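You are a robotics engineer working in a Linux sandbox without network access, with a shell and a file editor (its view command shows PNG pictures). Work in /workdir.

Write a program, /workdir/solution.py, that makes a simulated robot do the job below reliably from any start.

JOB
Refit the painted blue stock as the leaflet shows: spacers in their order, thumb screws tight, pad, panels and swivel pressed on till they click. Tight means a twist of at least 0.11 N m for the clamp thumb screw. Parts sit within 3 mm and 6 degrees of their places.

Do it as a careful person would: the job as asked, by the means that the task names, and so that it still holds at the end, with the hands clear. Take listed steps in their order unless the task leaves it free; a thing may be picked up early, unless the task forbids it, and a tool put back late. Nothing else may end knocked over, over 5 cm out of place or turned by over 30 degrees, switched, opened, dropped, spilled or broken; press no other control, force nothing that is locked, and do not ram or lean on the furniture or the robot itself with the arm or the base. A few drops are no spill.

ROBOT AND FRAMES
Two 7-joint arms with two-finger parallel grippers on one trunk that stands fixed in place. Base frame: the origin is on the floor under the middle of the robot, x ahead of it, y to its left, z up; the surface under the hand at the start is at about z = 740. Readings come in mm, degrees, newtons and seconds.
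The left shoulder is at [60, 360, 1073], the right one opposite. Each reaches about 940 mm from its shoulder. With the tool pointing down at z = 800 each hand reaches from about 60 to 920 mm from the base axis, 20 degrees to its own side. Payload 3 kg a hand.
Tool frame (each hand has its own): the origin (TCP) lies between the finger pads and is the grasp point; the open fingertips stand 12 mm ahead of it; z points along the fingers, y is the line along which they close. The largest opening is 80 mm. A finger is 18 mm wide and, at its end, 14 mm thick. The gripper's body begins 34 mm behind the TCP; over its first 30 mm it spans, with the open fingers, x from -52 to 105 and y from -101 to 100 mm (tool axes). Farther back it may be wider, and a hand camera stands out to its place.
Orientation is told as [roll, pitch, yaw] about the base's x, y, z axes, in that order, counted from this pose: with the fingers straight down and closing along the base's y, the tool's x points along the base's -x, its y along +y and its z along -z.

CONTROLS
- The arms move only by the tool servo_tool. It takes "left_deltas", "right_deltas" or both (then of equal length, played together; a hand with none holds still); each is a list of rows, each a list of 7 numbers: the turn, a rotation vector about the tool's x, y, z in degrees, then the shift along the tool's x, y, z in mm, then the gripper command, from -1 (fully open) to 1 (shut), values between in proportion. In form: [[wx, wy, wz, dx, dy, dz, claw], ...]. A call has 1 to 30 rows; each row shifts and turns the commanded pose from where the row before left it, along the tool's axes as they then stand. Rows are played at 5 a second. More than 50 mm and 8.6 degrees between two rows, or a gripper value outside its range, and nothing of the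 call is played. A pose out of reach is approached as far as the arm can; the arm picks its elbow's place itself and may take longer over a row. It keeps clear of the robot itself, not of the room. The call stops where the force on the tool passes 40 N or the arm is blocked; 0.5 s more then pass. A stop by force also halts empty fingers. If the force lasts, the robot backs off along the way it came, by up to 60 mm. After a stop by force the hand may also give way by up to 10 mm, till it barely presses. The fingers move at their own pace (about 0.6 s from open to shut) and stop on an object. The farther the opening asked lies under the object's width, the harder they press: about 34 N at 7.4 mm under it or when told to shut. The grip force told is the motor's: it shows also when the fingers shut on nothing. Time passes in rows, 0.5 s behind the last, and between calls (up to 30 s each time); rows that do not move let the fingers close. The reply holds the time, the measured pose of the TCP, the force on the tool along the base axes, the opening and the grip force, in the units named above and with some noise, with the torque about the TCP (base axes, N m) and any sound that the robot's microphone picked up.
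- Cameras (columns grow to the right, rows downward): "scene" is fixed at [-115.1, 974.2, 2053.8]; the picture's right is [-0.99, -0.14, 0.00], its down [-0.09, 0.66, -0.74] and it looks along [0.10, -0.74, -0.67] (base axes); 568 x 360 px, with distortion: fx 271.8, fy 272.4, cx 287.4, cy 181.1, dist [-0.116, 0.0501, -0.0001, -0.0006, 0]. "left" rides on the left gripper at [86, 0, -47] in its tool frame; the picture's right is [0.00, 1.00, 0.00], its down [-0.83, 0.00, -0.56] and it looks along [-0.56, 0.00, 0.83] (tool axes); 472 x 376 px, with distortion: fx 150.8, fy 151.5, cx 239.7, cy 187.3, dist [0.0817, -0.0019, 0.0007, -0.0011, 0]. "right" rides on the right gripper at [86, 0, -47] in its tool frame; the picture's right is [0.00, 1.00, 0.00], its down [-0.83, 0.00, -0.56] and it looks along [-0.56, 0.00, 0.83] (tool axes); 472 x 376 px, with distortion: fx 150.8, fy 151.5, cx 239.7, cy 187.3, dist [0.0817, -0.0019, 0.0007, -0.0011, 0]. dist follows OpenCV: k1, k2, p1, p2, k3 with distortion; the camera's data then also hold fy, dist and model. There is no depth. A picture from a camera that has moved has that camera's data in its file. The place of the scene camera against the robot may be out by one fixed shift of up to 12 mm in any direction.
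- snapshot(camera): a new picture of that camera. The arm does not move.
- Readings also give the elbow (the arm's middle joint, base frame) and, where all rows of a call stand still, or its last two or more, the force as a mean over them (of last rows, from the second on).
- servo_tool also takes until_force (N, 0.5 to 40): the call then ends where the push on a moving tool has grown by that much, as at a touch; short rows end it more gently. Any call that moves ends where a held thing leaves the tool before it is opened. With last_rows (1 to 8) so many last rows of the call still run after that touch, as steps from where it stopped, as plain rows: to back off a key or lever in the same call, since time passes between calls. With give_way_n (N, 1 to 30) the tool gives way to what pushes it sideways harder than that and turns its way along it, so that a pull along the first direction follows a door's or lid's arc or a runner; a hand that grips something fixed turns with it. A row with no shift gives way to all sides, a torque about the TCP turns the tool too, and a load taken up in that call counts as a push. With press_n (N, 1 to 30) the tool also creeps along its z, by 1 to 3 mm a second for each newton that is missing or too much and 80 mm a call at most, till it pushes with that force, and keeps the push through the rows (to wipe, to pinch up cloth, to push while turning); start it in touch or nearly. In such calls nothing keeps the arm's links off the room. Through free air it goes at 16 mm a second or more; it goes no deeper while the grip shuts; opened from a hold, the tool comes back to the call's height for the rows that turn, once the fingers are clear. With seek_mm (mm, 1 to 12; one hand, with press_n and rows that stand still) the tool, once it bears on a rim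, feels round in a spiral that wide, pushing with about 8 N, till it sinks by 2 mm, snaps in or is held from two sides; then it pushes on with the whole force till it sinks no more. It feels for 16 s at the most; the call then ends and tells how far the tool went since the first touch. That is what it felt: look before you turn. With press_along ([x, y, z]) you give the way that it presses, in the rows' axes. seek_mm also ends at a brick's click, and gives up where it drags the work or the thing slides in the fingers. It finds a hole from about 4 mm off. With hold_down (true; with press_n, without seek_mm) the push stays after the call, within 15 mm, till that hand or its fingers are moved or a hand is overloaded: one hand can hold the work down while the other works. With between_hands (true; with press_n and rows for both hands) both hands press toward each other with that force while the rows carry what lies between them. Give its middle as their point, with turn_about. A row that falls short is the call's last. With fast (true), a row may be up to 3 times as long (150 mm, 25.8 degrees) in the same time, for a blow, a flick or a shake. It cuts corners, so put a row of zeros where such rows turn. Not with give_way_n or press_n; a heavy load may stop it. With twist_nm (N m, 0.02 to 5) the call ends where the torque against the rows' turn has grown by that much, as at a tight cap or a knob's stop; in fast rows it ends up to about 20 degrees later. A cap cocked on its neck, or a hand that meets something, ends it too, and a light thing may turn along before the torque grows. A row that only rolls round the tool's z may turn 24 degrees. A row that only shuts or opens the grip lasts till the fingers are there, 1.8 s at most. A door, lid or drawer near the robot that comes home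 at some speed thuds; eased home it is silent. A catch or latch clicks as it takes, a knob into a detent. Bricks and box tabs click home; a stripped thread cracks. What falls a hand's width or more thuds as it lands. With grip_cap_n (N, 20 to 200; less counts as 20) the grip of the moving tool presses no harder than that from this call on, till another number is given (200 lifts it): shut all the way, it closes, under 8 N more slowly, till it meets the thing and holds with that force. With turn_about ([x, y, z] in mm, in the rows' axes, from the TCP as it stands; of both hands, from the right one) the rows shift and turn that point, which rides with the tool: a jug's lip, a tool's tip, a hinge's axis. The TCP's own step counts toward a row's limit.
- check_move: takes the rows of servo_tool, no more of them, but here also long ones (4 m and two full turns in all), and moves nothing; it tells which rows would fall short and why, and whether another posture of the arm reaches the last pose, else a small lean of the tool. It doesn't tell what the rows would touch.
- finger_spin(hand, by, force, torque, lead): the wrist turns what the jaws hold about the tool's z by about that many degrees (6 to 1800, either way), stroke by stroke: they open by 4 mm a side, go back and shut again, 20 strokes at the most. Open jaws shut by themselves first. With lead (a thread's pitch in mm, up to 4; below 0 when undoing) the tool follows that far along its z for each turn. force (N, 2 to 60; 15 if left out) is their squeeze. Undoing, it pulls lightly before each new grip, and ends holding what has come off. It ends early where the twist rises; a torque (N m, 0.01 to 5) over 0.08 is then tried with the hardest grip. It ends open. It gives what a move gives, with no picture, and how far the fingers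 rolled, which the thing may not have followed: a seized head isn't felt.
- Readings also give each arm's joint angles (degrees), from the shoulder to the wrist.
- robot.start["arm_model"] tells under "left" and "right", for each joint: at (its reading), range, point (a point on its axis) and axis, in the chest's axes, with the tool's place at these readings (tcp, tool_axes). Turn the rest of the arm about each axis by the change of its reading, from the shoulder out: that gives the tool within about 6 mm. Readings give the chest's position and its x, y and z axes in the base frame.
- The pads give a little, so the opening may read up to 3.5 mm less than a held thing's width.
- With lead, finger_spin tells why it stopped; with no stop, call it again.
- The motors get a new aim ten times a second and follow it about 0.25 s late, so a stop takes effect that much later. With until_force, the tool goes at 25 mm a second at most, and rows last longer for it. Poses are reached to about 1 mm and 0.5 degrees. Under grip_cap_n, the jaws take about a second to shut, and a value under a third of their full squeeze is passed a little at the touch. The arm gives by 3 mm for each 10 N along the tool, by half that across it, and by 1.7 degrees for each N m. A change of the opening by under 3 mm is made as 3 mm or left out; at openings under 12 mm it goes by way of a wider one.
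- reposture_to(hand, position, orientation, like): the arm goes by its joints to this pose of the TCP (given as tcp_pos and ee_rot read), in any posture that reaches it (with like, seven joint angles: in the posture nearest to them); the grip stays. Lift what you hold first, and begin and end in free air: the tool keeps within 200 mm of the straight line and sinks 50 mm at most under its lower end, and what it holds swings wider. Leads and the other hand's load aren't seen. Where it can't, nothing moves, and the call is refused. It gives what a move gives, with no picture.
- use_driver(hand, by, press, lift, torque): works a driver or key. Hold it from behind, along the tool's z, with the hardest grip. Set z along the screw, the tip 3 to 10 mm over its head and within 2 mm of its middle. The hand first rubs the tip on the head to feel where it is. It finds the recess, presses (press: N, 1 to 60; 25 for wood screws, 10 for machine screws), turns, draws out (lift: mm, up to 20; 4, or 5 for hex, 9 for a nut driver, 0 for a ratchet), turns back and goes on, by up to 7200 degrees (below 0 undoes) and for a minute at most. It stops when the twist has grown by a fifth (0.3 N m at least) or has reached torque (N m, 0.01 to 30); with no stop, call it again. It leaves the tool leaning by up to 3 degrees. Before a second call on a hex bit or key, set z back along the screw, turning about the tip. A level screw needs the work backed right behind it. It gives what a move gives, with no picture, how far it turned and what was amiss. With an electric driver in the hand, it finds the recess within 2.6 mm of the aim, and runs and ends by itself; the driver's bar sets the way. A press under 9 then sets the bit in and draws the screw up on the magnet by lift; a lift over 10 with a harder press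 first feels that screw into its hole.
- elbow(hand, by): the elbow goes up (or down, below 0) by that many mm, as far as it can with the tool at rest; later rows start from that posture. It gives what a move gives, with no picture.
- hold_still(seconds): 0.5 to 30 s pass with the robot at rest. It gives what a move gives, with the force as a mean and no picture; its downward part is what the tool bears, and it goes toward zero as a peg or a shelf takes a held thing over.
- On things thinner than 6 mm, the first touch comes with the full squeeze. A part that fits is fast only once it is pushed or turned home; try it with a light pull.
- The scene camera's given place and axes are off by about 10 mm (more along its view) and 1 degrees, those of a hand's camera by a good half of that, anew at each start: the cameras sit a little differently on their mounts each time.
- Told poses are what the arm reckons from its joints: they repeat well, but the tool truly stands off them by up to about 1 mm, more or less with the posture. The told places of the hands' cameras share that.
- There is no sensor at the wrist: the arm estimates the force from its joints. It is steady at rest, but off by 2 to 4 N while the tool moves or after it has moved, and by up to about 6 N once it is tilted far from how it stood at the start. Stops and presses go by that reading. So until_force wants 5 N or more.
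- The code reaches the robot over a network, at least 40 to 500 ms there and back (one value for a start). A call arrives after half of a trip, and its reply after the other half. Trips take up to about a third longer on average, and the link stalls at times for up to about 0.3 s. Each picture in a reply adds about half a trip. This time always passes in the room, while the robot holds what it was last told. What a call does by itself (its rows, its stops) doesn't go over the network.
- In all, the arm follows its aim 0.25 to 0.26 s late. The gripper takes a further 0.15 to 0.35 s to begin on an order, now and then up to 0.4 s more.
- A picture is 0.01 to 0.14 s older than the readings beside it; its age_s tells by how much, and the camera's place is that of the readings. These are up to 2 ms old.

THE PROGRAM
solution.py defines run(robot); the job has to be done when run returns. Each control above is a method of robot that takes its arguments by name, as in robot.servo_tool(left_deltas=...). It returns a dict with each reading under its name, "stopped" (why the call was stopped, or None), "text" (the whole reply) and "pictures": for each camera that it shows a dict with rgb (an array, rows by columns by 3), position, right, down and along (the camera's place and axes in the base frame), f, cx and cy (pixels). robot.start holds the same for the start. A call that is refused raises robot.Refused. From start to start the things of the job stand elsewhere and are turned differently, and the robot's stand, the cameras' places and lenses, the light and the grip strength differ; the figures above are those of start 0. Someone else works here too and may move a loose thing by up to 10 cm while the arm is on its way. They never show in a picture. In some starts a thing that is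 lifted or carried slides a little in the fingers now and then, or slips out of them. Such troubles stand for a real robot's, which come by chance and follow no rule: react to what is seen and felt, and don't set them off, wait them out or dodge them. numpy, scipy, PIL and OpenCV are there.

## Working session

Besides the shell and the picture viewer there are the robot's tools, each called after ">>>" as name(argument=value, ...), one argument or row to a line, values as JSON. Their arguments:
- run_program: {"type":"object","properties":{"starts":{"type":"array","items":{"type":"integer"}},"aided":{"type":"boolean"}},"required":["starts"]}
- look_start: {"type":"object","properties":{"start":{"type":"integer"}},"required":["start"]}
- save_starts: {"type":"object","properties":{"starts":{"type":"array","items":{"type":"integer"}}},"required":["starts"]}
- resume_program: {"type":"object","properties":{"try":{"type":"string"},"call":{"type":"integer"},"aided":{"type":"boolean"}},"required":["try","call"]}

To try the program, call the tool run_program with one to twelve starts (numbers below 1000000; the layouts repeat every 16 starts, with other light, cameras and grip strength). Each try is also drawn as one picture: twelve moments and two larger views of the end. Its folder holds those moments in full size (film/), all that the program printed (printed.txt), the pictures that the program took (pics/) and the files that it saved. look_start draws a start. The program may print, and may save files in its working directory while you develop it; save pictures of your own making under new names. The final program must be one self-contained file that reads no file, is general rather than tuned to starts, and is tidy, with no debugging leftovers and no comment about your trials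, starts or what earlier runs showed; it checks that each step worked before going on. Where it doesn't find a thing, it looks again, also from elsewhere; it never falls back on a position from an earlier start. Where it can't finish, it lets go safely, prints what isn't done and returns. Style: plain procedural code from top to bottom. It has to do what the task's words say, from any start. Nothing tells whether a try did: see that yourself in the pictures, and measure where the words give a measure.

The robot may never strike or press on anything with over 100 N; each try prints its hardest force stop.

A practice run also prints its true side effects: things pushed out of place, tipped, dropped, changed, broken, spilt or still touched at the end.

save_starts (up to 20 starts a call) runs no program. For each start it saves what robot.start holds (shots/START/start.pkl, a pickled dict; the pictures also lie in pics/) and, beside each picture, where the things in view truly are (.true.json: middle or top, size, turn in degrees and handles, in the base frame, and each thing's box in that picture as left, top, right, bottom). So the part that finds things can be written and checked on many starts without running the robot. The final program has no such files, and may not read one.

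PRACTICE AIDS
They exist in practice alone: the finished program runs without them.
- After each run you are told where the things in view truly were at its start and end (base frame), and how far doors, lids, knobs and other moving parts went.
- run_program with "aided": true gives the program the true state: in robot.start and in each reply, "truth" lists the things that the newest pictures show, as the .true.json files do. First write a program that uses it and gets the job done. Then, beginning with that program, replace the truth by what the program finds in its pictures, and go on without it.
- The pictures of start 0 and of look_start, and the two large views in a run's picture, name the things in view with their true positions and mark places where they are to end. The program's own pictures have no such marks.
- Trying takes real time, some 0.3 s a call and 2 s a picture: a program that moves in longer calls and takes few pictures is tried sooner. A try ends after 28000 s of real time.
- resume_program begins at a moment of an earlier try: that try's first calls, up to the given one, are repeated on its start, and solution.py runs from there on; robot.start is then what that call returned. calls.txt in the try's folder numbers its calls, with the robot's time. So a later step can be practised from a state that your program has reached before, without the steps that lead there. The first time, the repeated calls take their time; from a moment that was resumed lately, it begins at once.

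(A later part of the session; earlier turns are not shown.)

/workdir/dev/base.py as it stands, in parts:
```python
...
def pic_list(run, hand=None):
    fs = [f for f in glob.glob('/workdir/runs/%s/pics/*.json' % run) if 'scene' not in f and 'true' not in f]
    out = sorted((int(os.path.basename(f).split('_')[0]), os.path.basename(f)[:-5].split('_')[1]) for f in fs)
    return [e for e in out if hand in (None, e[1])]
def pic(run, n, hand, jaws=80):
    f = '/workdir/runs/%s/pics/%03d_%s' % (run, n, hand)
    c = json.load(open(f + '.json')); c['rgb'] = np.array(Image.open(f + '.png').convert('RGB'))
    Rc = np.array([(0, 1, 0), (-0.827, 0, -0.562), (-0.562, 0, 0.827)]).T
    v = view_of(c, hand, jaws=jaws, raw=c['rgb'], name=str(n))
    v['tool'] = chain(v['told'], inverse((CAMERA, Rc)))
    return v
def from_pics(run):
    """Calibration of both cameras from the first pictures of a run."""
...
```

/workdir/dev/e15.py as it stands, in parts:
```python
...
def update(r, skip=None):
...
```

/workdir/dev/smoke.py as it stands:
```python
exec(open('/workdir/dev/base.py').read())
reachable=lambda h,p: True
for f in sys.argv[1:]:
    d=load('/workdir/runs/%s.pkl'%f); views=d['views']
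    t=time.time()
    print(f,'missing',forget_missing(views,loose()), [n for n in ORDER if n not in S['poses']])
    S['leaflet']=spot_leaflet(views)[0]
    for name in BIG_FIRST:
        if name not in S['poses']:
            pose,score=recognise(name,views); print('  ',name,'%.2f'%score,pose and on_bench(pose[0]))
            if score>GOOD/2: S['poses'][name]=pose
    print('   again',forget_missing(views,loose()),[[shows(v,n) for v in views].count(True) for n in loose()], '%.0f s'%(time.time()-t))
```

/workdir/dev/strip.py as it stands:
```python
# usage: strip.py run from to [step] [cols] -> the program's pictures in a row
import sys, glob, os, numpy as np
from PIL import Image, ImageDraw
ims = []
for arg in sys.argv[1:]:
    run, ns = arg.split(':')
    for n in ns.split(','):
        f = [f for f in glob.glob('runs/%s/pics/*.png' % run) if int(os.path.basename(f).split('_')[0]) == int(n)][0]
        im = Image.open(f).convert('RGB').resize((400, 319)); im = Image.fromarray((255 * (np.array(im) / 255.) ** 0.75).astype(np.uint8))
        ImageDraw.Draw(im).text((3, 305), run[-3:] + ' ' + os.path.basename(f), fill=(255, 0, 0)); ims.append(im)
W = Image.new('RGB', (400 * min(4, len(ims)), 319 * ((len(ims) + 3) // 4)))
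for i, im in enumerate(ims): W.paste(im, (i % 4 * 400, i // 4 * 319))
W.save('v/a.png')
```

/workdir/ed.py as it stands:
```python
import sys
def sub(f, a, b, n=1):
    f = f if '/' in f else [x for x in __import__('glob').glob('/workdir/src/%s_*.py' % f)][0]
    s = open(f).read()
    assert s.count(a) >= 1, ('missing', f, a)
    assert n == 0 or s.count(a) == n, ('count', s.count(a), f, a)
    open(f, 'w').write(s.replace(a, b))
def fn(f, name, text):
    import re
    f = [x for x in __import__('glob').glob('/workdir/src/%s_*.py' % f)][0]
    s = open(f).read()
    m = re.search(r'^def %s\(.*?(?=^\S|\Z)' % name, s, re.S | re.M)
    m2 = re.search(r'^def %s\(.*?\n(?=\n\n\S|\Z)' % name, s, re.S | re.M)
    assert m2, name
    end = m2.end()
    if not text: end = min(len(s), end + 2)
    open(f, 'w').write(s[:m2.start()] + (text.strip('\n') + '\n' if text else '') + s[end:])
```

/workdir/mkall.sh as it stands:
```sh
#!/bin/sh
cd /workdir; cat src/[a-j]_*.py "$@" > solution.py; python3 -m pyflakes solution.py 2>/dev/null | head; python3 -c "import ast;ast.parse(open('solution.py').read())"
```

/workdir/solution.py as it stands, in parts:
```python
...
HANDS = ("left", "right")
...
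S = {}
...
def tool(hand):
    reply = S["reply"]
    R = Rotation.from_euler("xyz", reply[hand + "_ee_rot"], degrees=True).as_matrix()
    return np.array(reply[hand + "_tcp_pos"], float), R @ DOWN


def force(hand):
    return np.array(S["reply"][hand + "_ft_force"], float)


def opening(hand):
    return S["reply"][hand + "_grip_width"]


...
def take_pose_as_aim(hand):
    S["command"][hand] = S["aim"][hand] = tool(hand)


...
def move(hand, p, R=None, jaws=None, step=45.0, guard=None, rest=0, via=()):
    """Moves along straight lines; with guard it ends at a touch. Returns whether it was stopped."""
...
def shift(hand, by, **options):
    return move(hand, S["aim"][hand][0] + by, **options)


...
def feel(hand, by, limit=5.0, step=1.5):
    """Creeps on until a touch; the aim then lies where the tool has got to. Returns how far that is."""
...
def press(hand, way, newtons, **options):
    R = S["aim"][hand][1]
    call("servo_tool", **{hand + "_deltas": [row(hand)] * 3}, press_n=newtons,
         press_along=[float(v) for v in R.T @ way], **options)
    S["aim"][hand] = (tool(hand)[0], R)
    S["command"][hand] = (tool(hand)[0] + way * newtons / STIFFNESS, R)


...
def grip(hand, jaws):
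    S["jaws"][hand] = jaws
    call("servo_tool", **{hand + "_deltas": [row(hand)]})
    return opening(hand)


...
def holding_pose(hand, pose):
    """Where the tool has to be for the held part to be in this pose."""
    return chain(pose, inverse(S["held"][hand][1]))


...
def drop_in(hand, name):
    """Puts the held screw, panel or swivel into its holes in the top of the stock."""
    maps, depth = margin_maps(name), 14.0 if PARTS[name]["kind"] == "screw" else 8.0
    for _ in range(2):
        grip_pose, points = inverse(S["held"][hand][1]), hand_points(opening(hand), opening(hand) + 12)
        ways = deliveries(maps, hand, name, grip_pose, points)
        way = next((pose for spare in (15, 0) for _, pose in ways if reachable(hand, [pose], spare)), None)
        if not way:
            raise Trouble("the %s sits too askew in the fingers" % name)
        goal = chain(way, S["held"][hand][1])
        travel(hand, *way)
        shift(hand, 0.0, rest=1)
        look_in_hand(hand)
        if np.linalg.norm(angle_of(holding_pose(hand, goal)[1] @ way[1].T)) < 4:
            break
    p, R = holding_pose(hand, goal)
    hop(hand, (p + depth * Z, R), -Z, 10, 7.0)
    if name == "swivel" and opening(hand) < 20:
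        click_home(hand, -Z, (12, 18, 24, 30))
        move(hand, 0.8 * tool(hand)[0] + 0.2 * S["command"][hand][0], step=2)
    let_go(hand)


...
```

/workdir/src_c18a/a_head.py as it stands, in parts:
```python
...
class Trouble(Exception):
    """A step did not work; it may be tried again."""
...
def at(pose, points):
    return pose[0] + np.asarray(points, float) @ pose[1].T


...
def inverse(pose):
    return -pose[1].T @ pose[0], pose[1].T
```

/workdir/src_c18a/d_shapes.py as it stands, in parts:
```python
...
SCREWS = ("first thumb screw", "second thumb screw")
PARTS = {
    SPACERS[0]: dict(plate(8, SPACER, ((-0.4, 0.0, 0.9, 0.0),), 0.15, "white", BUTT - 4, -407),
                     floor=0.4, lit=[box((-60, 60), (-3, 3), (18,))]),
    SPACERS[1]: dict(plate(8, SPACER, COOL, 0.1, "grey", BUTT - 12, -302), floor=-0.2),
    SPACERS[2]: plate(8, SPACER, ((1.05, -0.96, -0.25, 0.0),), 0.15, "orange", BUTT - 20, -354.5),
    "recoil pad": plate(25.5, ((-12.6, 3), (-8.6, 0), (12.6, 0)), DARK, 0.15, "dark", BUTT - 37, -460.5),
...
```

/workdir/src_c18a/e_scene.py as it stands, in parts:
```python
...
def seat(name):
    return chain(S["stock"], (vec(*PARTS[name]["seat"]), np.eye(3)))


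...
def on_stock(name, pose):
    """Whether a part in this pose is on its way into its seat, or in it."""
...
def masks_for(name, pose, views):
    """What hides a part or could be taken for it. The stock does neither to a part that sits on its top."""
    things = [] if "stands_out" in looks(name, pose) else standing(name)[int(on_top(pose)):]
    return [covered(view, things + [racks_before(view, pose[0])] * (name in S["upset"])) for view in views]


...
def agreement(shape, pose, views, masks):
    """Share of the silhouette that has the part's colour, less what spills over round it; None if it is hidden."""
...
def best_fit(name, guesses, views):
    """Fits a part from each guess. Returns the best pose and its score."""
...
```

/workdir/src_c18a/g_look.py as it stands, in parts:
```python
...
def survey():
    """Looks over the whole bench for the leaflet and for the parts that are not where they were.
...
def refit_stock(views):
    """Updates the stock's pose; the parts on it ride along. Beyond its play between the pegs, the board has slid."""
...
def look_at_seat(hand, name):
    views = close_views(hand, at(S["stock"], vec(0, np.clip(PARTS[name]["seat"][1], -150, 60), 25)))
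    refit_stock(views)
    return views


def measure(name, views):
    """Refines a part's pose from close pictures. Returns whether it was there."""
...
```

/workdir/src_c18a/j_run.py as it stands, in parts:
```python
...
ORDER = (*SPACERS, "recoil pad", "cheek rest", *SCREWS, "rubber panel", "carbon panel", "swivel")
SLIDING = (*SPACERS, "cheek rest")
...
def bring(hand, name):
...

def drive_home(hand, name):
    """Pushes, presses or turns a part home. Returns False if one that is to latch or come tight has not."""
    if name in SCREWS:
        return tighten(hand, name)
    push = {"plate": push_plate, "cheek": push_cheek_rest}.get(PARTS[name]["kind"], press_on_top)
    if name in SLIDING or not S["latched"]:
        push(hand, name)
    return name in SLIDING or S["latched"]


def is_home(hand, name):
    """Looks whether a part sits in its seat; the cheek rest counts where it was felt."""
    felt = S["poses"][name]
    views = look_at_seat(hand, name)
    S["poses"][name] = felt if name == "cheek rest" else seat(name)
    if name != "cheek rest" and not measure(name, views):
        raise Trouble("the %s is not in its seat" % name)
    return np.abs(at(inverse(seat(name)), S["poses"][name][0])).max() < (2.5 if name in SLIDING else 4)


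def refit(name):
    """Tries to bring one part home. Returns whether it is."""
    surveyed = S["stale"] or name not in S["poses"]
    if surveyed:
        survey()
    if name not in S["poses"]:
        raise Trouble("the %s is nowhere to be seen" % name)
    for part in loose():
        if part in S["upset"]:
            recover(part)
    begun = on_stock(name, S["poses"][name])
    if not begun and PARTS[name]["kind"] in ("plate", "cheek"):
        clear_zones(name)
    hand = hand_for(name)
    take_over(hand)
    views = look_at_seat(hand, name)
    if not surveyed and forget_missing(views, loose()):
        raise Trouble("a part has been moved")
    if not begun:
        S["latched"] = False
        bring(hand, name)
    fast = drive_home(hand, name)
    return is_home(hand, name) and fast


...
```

```bash
cd /workdir; python3 dev/strip.py 101_start283:1030,1038,1041,1053,1089,1093,1097,1443; ./mkall.sh; cat >> solution.py <<'EOF'


def run(robot):
    S.update(robot=robot, reply=robot.start, command={}, aim={}, jaws={'left': 0, 'right': 80}, latched=False)
    for hand in HANDS:
        take_pose_as_aim(hand)
    def say(tag):
        r = S['reply']
        print(tag, tool('left')[0], force('left'), opening('left'), r['stopped'], [l for l in r['text'].split('\n') if 'hear' in l], S['latched'])
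    say('start')
    feel('left', -13.5 * Z, 7.0); say('feel')
    for n in (12, 18, 24, 30):
        press('left', -Z, n); say('press %d' % n)
    move('left', S['command']['left'][0] - 4 * Z, step=0.5, rest=3); say('last')
    move('left', tool('left')[0] + 0.3 * Z, step=2); say('relax')
    for i in range(8):
        shift('left', 0.7 * Z, step=1, rest=2); say('pull')
        if force('left')[2] < -7: break
    grip('left', 30)
    shift('left', 30 * Z)
    robot.snapshot(camera='left')
EOF
```

```text
(no output)
```

View /workdir/v/a.png

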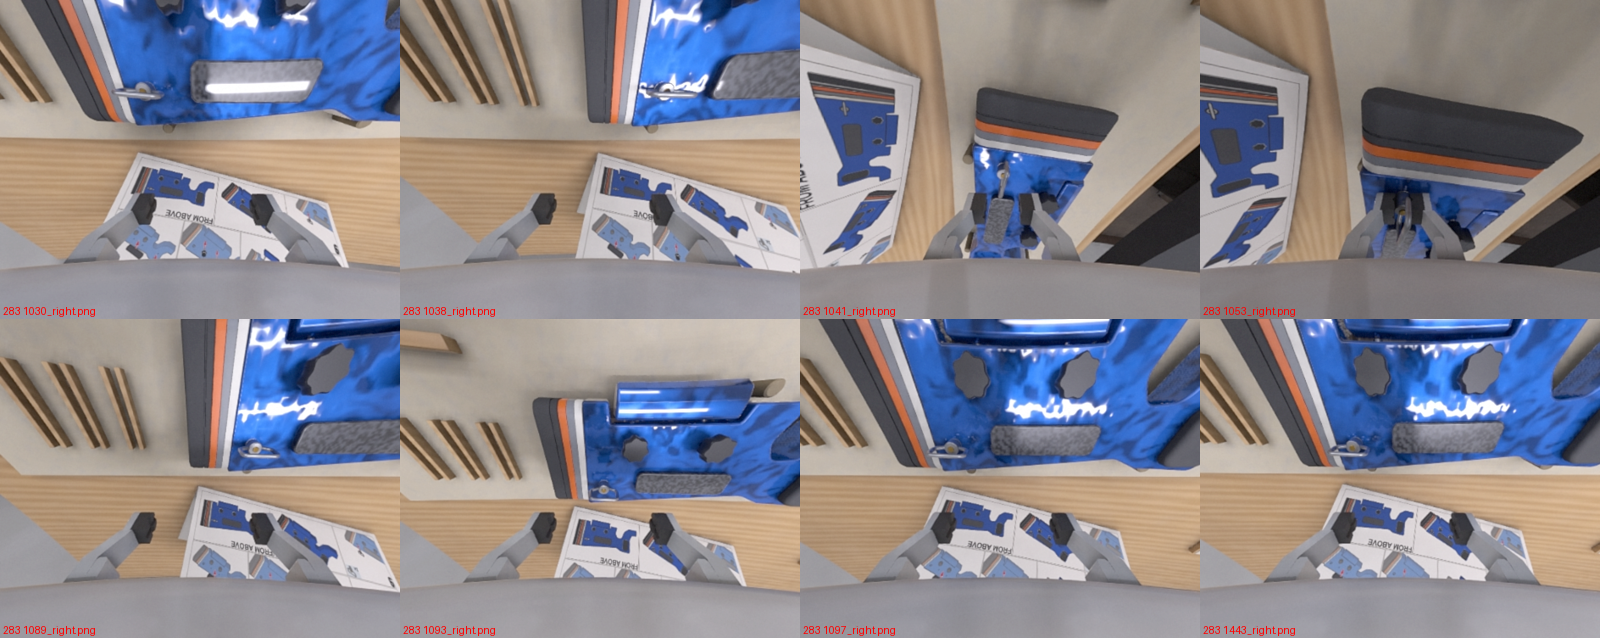

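>>> resume_program(
  try="101_start283",
  call=992,
)

```text
start 283: the program ran to its end; ended at 1443 s after 18 calls; force stops 0; side effects: painted swivel is still touched; picture: runs/102_start283/film.png
truly, at the start (base frame, mm): white butt spacer middle [585.0, -364.0, 771.0], turned 0.0 degrees; grey butt spacer middle [585.0, -259.0, 771.0], turned 0.0 degrees; orange butt spacer middle [585.0, -312.0, 771.0], turned 0.0 degrees; blue cheek rest middle [432.0, -436.0, 771.0], turned 103.0 degrees; black recoil pad middle [585.0, -418.0, 771.0], turned 0.0 degrees; clamp thumb screw middle [526.0, 247.0, 765.0], turned 147.0 degrees; clamp thumb screw middle [481.0, 343.0, 761.0], turned 156.0 degrees; carbon side panel middle [415.0, 144.0, 760.0], turned -77.0 degrees; rubber grip panel middle [662.0, 319.0, 763.0], turned -47.0 degrees; push button swivel middle [419.0, 245.0, 784.0], turned 0.0 degrees; blue butt stock middle [576.0, 42.0, 785.0], turned -90.0 degrees; beige work board middle [530.0, -30.0, 764.0], turned -90.0 degrees; stock leaflet middle [870.0, 2.0, 873.0], turned -108.0 degrees; wooden rod handle middle [810.0, 445.0, 811.0], turned -90.0 degrees; brass rod guide middle [665.0, 495.0, 767.0], turned -90.0 degrees
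truly, at the end (base frame, mm): white butt spacer middle [575.0, -130.0, 797.0], turned -1.0 degrees; grey butt spacer middle [575.0, -138.0, 797.0], turned -1.0 degrees; orange butt spacer middle [575.0, -146.0, 798.0], turned -1.0 degrees; blue cheek rest middle [535.0, -32.0, 793.0], turned -91.0 degrees; black recoil pad middle [574.0, -163.0, 799.0], turned -1.0 degrees; clamp thumb screw middle [550.0, 8.0, 815.0], turned 165.0 degrees; clamp thumb screw middle [548.0, -70.0, 818.0], turned -136.0 degrees; carbon side panel middle [600.0, -6.0, 813.0], turned -91.0 degrees; rubber grip panel middle [603.0, 140.0, 809.0], turned -91.0 degrees; push button swivel middle [606.0, -102.0, 827.0], turned -93.0 degrees; blue butt stock middle [577.0, 42.0, 791.0], turned -91.0 degrees; beige work board middle [530.0, -29.0, 764.0], turned -90.0 degrees; stock leaflet middle [870.0, 2.0, 873.0], turned -108.0 degrees; brass rod guide middle [665.0, 495.0, 767.0], turned -90.0 degrees; patch tin middle [665.0, 590.0, 767.0], turned -90.0 degrees; yellow spout cap middle [760.0, 515.0, 772.0], turned -90.0 degrees
start [449.8 500.  999.9] [-2.4  1.  -1.8] 79.2 None [] False
feel [450.  499.7 986.6] [1.4 0.6 0. ] 0.0 None [] False
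press 12 [449.9 499.9 971.2] [ 2.2  1.5 -0.9] 0.0 None [] False
press 18 [450.  500.  954.1] [-0.5  0.6  0.9] 0.0 None [] False
press 24 [450.2 499.8 936.8] [0.2 2.5 0.9] 0.0 None [] False
press 30 [449.8 499.9 917.8] [ 0.8 -0.1 -1.3] 0.0 None [] False
last [450.2 499.9 914.6] [0.7 0.7 0.2] 0.0 None [] False
relax [450.3 499.9 914.5] [0.6 0.8 0.6] 0.0 None [] False
pull [450.2 499.7 915.5] [-0.8  1.4 -0.5] 0.0 None [] False
pull [449.9 500.1 915.8] [ 0.9  0.8 -1.4] 0.0 None [] False
pull [450.  500.3 917.3] [ 1.5  2.1 -0.8] 0.0 None [] False
pull [450.  500.3 917.3] [ 1.3  2.  -0.7] 0.0 None [] False
pull [450.2 500.4 918.1] [ 1.   2.1 -0.5] 0.0 None [] False
pull [450.2 499.  919. ] [-0.3  1.1 -0.9] 0.0 None [] False
pull [450.3 500.3 920.3] [-0.6  1.1  0.3] 0.0 None [] False
pull [450.3 500.3 920.2] [-0.6  1.1  0.5] 0.0 None [] False
```

```bash
cd /workdir; python3 dev/strip.py 101_start283:912,916,924,928,932,937,945,948,962,1001,1009,1017; sed -n 128,140p src/e_scene.py; sed -n 221,229p src/f_plan.py; sed -n 291,362p src/f_plan.py
```

```text
    score, which = match(paper / np.maximum(seen, 1) * (plane[..., 0] > 116), [foot], turns, 4.0)
    score *= (plane[..., 0] < 280) & (abs(plane[..., 1] + 50) < 220)
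    cell = np.unravel_index(score.argmax(), score.shape)
    return bench(vec(plane[cell][0] - 12, plane[cell][1], 0), turns[which[cell]]), score[cell]


def on_stock(name, pose):
    """Whether a part in this pose is on its way into its seat, or in it."""
    (x, y, z), R = chain(inverse(seat(name)), pose)
    if PARTS[name]["kind"] == "plate":
        return abs(x) < 6 and -36 < y < 4 and abs(z) < 4
    if PARTS[name]["kind"] == "cheek":
        return -42 < x < 6 and abs(y) < 5 and abs(z) < 13 and R[0, 0] > 0.9
def hand_for(name):
    """The hand that reaches both the part and its seat the more easily."""
    if PARTS[name]["kind"] == "plate":
        return "right"
    places = [(S["poses"][name][0] + 20 * Z, DOWN), (seat(name)[0] + 20 * Z, DOWN)]
    return min(HANDS, key=lambda hand: max(np.linalg.norm(from_shoulder(hand, place)) for place in places)
               - 60 * (hand == ("right" if name == "cheek rest" else "left")))


def deliveries(maps, hand, name, grip_pose, points):
    """For a part held thus, the tool poses that put it into its seat, as (cost, pose), the cheapest first."""
    costs = []
    for p, R in twins(name, seat(name)):
        tool_pose = chain((p, R), grip_pose)
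        letting_go = tool_pose[0] + S["stock"][1] @ PARTS[name]["clear"], tool_pose[1]
        costs.append((awkwardness(maps, hand, letting_go, points), tool_pose))
    return sorted((entry for entry in costs if entry[0] < math.inf), key=lambda entry: entry[0])


def final_grasps(maps, hand, name):
    """The grasps with which a part can be put into its seat, each with the best tool pose there."""
    found = [(grasp, deliveries(maps, hand, name, grasp["pose"], grasp["points"]))
             for grasp in grasps(name) if grasp["final"]]
    return [dict(grasp, cost=grasp["cost"] + ways[0][0], delivery=ways[0][1]) for grasp, ways in found if ways]


def direct_grasp(hand, name):
    maps, pose = margin_maps(name), S["poses"][name]
    for _, grasp in ranked(maps, hand, pose, final_grasps(maps, hand, name))[:12]:
        if reachable(hand, [chain(pose, grasp["pose"]), grasp["delivery"]]):
            return grasp
    return None


def free_floor(heights, name):
    """For each cell, how far it is from anything but bare board outside the zones where the hands have yet to work."""
    taken = heights.copy()
    for zone in zones_to_keep(name):
        enter(taken, zone + Z)
    return cv2.distanceTransform((taken == BOARD).astype(np.uint8), cv2.DIST_L2, 3) * CELL


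def zones_to_keep(name):
    butt = [BUTT_ZONE] if "recoil pad" not in S["done"] else []
    return butt + ([COMB_ZONE] if name != "cheek rest" and SCREWS[1] not in S["done"] else [])


def parkings(hand, name, choices, away):
    """Pairs of one of these grasps and a free place on the board from which the part can go straight to its seat."""
    shape, pose, maps = PARTS[name], S["poses"][name], margin_maps(name)
    finisher = hand_for(name) if shape["kind"] == "plate" else hand
    second, floor = final_grasps(margin_maps(*loose()), finisher, name), free_floor(maps[-1][0], name)
    rest = shape.get("rest", np.eye(3))
    height = BOARD - (shape["points"] @ rest.T)[:, 2].min()
    places = []
    for x, y, yaw in itertools.product(range(-180, 100, 20), range(-480, 350, 25), range(0, 360, 45)):
        place = bench(vec(x, y, height), turn(yaw * Z) @ rest)
        distance = np.linalg.norm(place[0] - pose[0])
        may_roll_off = shape["kind"] == "screw" and from_the_edge(place[0]) < 30
        if distance >= away and not may_roll_off and under(floor, place, shape["hull"])[0].min() > 8:
            places.append(((distance + np.linalg.norm(place[0] - seat(name)[0])) / 80, place))
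    plans = []
    for cost, place in sorted(places, key=lambda entry: entry[0])[:300 if choices else 0]:
        onward = ranked(maps, finisher, place, second)
        for there, grasp in ranked(maps, hand, place, choices)[:1] if onward else ():
            plans.append((cost + there + onward[0][0], grasp, place))
        if len(plans) >= 40:
            break
    return [plan[1:] for plan in sorted(plans, key=lambda plan: plan[0])[:12]]


def relocation(hand, name, away):
    """A grasp that can be taken on a part, and a free place to carry it to; None if there is none."""
    pose = S["poses"][name]
    choices = [dict(grasp, cost=cost) for cost, grasp in ranked(margin_maps(name), hand, pose, grasps(name))[:60]]
    for grasp, place in parkings(hand, name, choices, away):
        if reachable(hand, [chain(pose, grasp["pose"]), chain(place, grasp["pose"])]):
            return grasp, place
    return None
```

View /workdir/v/a.png

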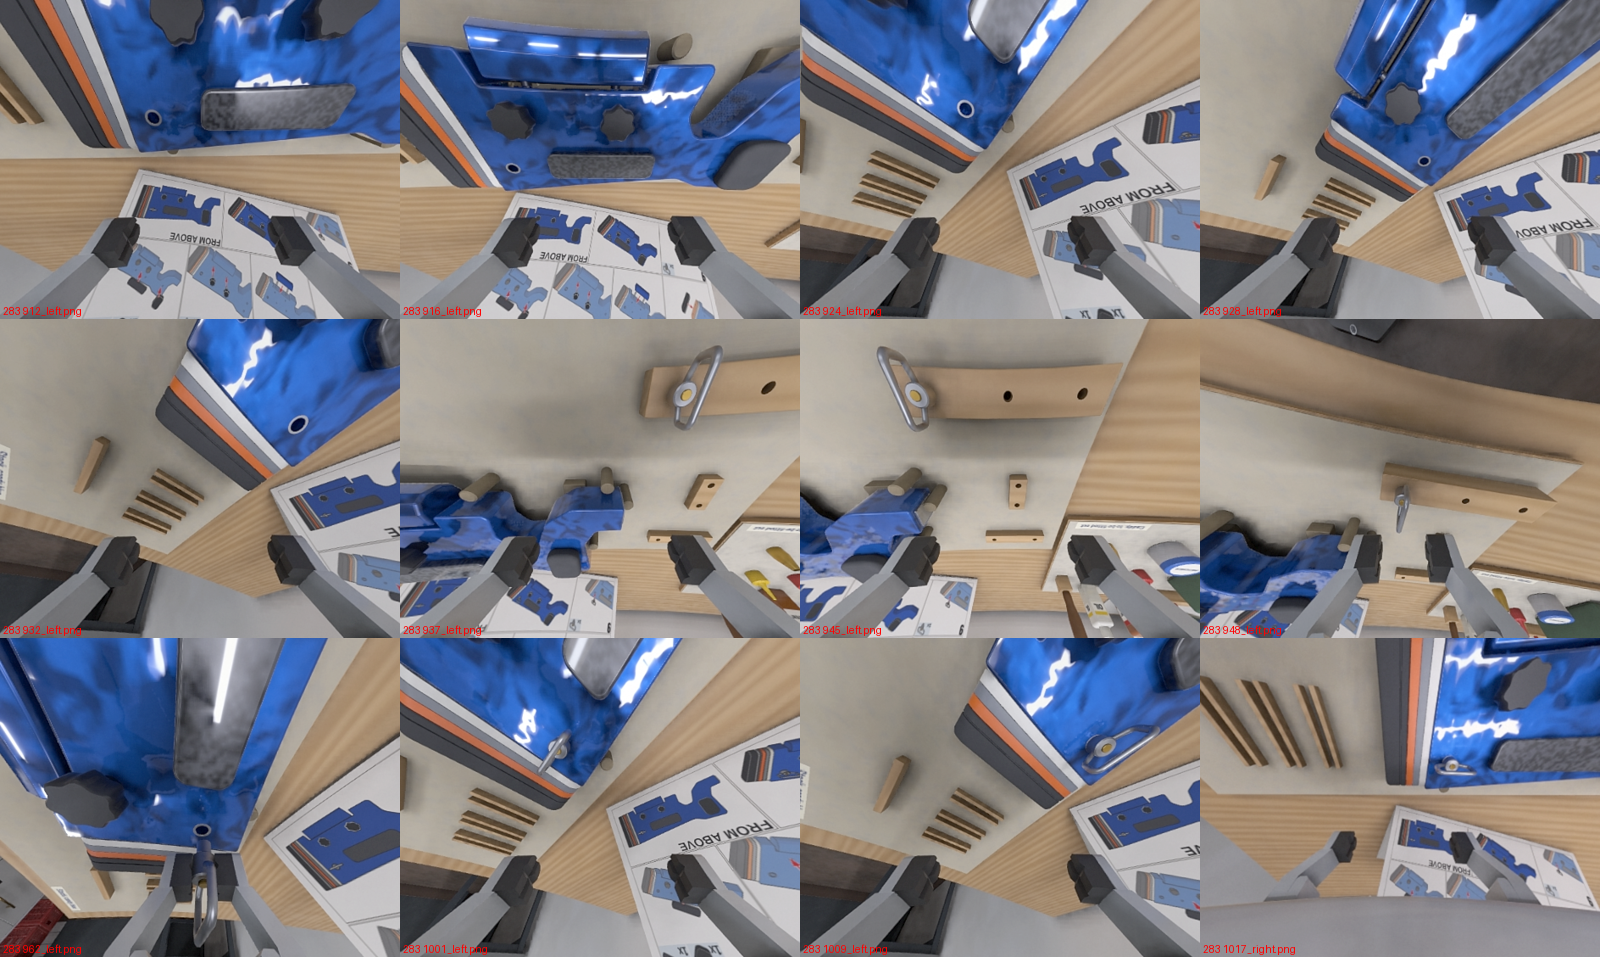

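```bash
cd /workdir; sed -n 140,146p src/e_scene.py; cat > dev/t283.py <<'EOF'
exec(open('dev/base.py').read())
def check(run, sets):
    from_pics(run); H=dict(pic_list(run))
    for name, ns in sets:
        for n in ORDER:
            if n==name: break
            S['poses'][n]=seat(n); S['done'].add(n)
        views=[pic(run,n,H[n]) for n in ns]
        refit_stock(views); S['poses'][name]=seat(name)
        a=agreement(PARTS[name],seat(name),views,masks_for(name,seat(name),views))
        p,s=best_fit(name,[seat(name)],views)
        print(run,name,'agree %.2f'%a,'fit',at(inverse(seat(name)),p[0]),'%.2f'%s)
        S['poses'].pop(name)
check('101_start283',[('carbon panel',(912,916,920)),('swivel',(924,928,932)),('swivel',(1001,1005,1009)),('swivel',(1017,1021,1025))])
for s in (279,281,284,286):
    run='101_start%d'%s; L=pic_list(run)
    check(run,[('swivel',[e[0] for e in L[-3:]])])
EOF
python3 dev/t283.py
```

```text
        return -42 < x < 6 and abs(y) < 5 and abs(z) < 13 and R[0, 0] > 0.9
    return math.hypot(x, y) < 4 and -4 < z < 9 and R[2, 2] > 0.9


def on_top(pose):
    return pose[0][2] > TOP - 4

101_start283 carbon panel agree 0.91 fit [-0.09  0.28  0.34] 0.67
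101_start283 swivel agree 0.13 fit [-0.38  2.8  -0.49] 0.04
101_start283 swivel agree 0.60 fit [ 1.52 -1.99 -0.41] 0.27
101_start283 swivel agree 0.81 fit [ 0.97  0.66 -1.92] 0.66
101_start279 swivel agree 0.85 fit [-0.03 -0.35 -0.48] 0.52
101_start281 swivel agree 0.87 fit [ 0.87 -0.53 -1.33] 0.64
101_start284 swivel agree 0.78 fit [ 0.21 -0.2  -0.42] 0.57
101_start286 swivel agree 0.67 fit [ 0.32 -0.4  -1.02] 0.53
```

```bash
cd /workdir; cat > /tmp/e5.py <<'EOF'
exec(open('ed.py').read())
fn('j', 'is_home', '''def is_home(hand, name):
    """Looks whether a part sits in its seat.

    The cheek rest counts where it was felt. A part that has clicked only has to show in its seat.
    """
    felt = S["poses"][name]
    views = look_at_seat(hand, name)
    pose = S["poses"][name] = felt if name == "cheek rest" else seat(name)
    if has_clicked(name) and (agreement(PARTS[name], pose, views, masks_for(name, pose, views)) or 0) > 0.3:
        return True
    if name != "cheek rest" and not measure(name, views):
        raise Trouble("the %s is not in its seat" % name)
    return np.abs(at(inverse(seat(name)), S["poses"][name][0])).max() < (2.5 if name in SLIDING else 4)
''')
sub('j', '''def drive_home(hand, name):''', '''def has_clicked(name):
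    return S["latched"] and name not in (*SLIDING, *SCREWS)


def drive_home(hand, name):''')
sub('j', '''    if name in SLIDING or not S["latched"]:
        push(hand, name)
    return name in SLIDING or S["latched"]
''', '''    if not has_clicked(name):
        push(hand, name)
    return name in SLIDING or has_clicked(name)
''')
sub('j', '''    surveyed = S["stale"] or name not in S["poses"]
    if surveyed:
        survey()
''', '''    surveyed = S["stale"] or name not in S["poses"]
    if surveyed:
        survey()
    if has_clicked(name):
        S["poses"][name] = seat(name)
        S["upset"].discard(name)
''')
sub('j', '''    if not begun:
        S["latched"] = False
        bring(hand, name)
''', '''    if not begun:
        bring(hand, name)
''')
EOF
python3 /tmp/e5.py; sed -n '/^def refit(/,/^def prepare/p' src/j_run.py; sed -n '/^def look_in_hand/,$p' src/g_look.py;  ls runs/101_start280/pics | grep png | sed 's/_.*//' | sort -n | awk '$1>640 && $1<1250' | tr '\n' ' '
```

```text
def refit(name):
    """Tries to bring one part home. Returns whether it is."""
    surveyed = S["stale"] or name not in S["poses"]
    if surveyed:
        survey()
    if has_clicked(name):
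        S["poses"][name] = seat(name)
        S["upset"].discard(name)
    if name not in S["poses"]:
        raise Trouble("the %s is nowhere to be seen" % name)
    for part in loose():
        if part in S["upset"]:
            recover(part)
    begun = on_stock(name, S["poses"][name])
    if not begun and PARTS[name]["kind"] in ("plate", "cheek"):
        clear_zones(name)
    hand = hand_for(name)
    take_over(hand)
    views = look_at_seat(hand, name)
    if not surveyed and forget_missing(views, loose()):
        raise Trouble("a part has been moved")
    if not begun:
        bring(hand, name)
    fast = drive_home(hand, name)
    return is_home(hand, name) and fast


def prepare():
def look_in_hand(hand):
    """Refines the pose of the held part between the fingers, where it may have slid."""
    check_grip(hand)
    name, held = S["held"][hand][:2]
    if PARTS[name]["kind"] == "plate":
        return
    view = snap(hand)
    view.update(told=chain(inverse(view["tool"]), view["told"]), tool=(np.zeros(3), np.eye(3)))
    roll = 5 if PARTS[name]["kind"] == "panel" else 0.7
    fits = [fit(PARTS[name], (held[0] + slide * Z, held[1]), [view], [covered(view)], vec(0.6, 0.5, 2.5, roll, 2.5, 1),
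                (4, 2.5, 1.5, 1.5)) for slide in (0, 3.5, 7)]
    pose, support = max(fits, key=lambda result: result[1] - 0.01 * np.linalg.norm(result[0][0] - held[0]))
    if support > 0.35:
        S["held"][hand][1] = pose
641 645 649 653 657 662 670 681 685 689 694 706 742 746 750 754 758 762 767 771 775 779 788 797 813 817 821 826 833 837 841 847 851 855 860 864 868 873 877 881 886 898 908 912 916 920 927 931 935 942 946 950 954 958 963 967 971 976 980 984 988 997 1010 1014 1018 1022 1028 1032 1036 1042 1046 1050 1054 1059 1064 1068 1072 1077 1081 1085 1089 1101 1116 1120 1124 1128 1135 1139 1143 1149 1153 1157 1161 1165 1170 1174 1178 1183 1187 1191 1196 1202 1214 1218 1222 1226 1235 
```

```bash
cd /workdir; cat > /tmp/e6.py <<'EOF'
exec(open('ed.py').read())
sub('j', '''    begun = on_stock(name, S["poses"][name])
''', '''    begun = has_clicked(name) or on_stock(name, S["poses"][name])
''')
sub('j', '''    if name != "cheek rest" and not measure(name, views):
        raise''', '''    if name != "cheek rest" and not measure(name, views):
        S["latched"] = False
        raise''')
EOF
python3 /tmp/e6.py; python3 dev/strip.py 101_start280:767,779,788,797,860,873,886,898,963,976,988,997,1010,1064,1077,1101
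```

```text
(no output)
```

View /workdir/v/a.png

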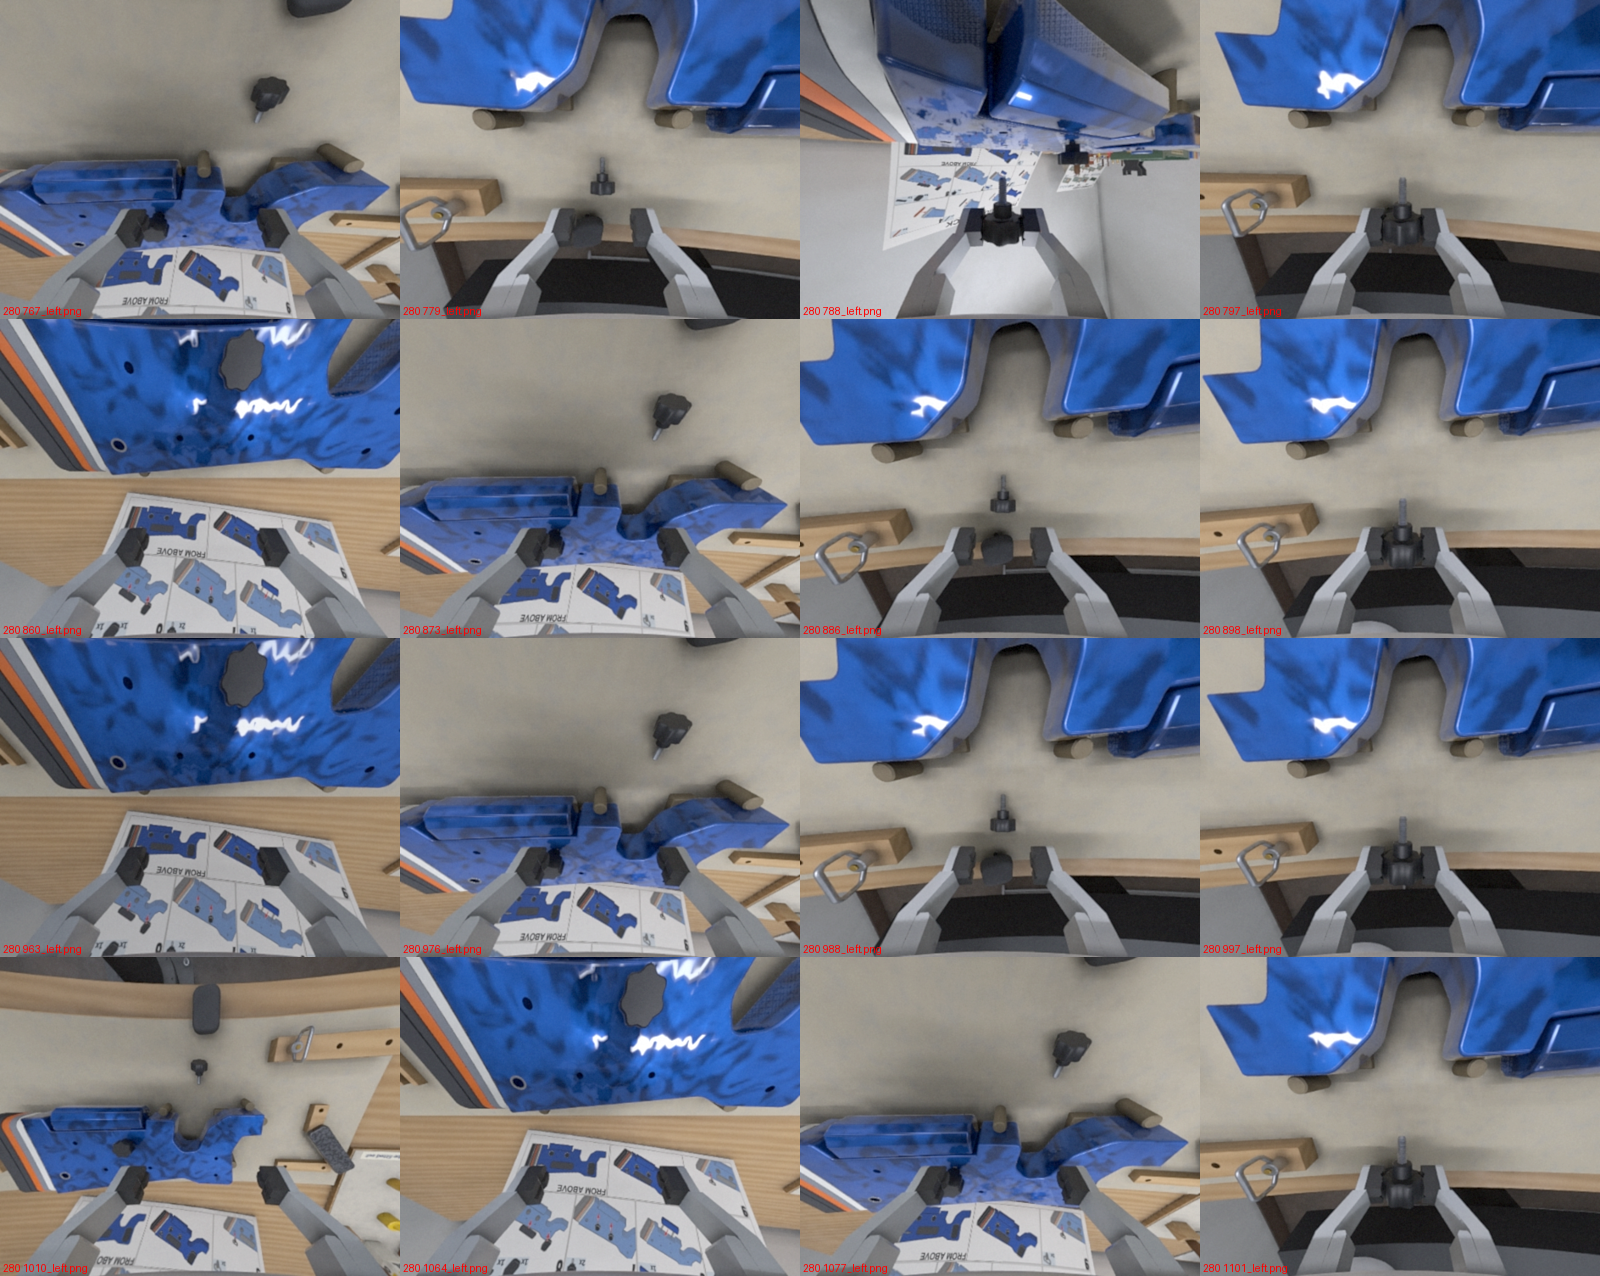

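```bash
cd /workdir; cat > /tmp/e7.py <<'EOF'
exec(open('ed.py').read())
sub('i', '''        if not way:
            raise Trouble("the %s sits too askew''', '''        if not way:
            S["failures"].append(holding_pose(hand, S["held"][hand][3]))
            raise Trouble("the %s sits too askew''')
EOF
python3 /tmp/e7.py; ./mkall.sh; awk 'length>120' solution.py; python3 -m pyflakes solution.py 2>/dev/null | head; python3 dev/smoke.py 057_start35/survey021 | tail -2; cp -r src src_c18b; cp solution.py sol_c18b.py
```

```text
   second thumb screw 0.51 [128.51 142.98 753.94]
   again False [1, 1, 1, 0, 1, 2, 1, 2, 2, 2] 7 s
```

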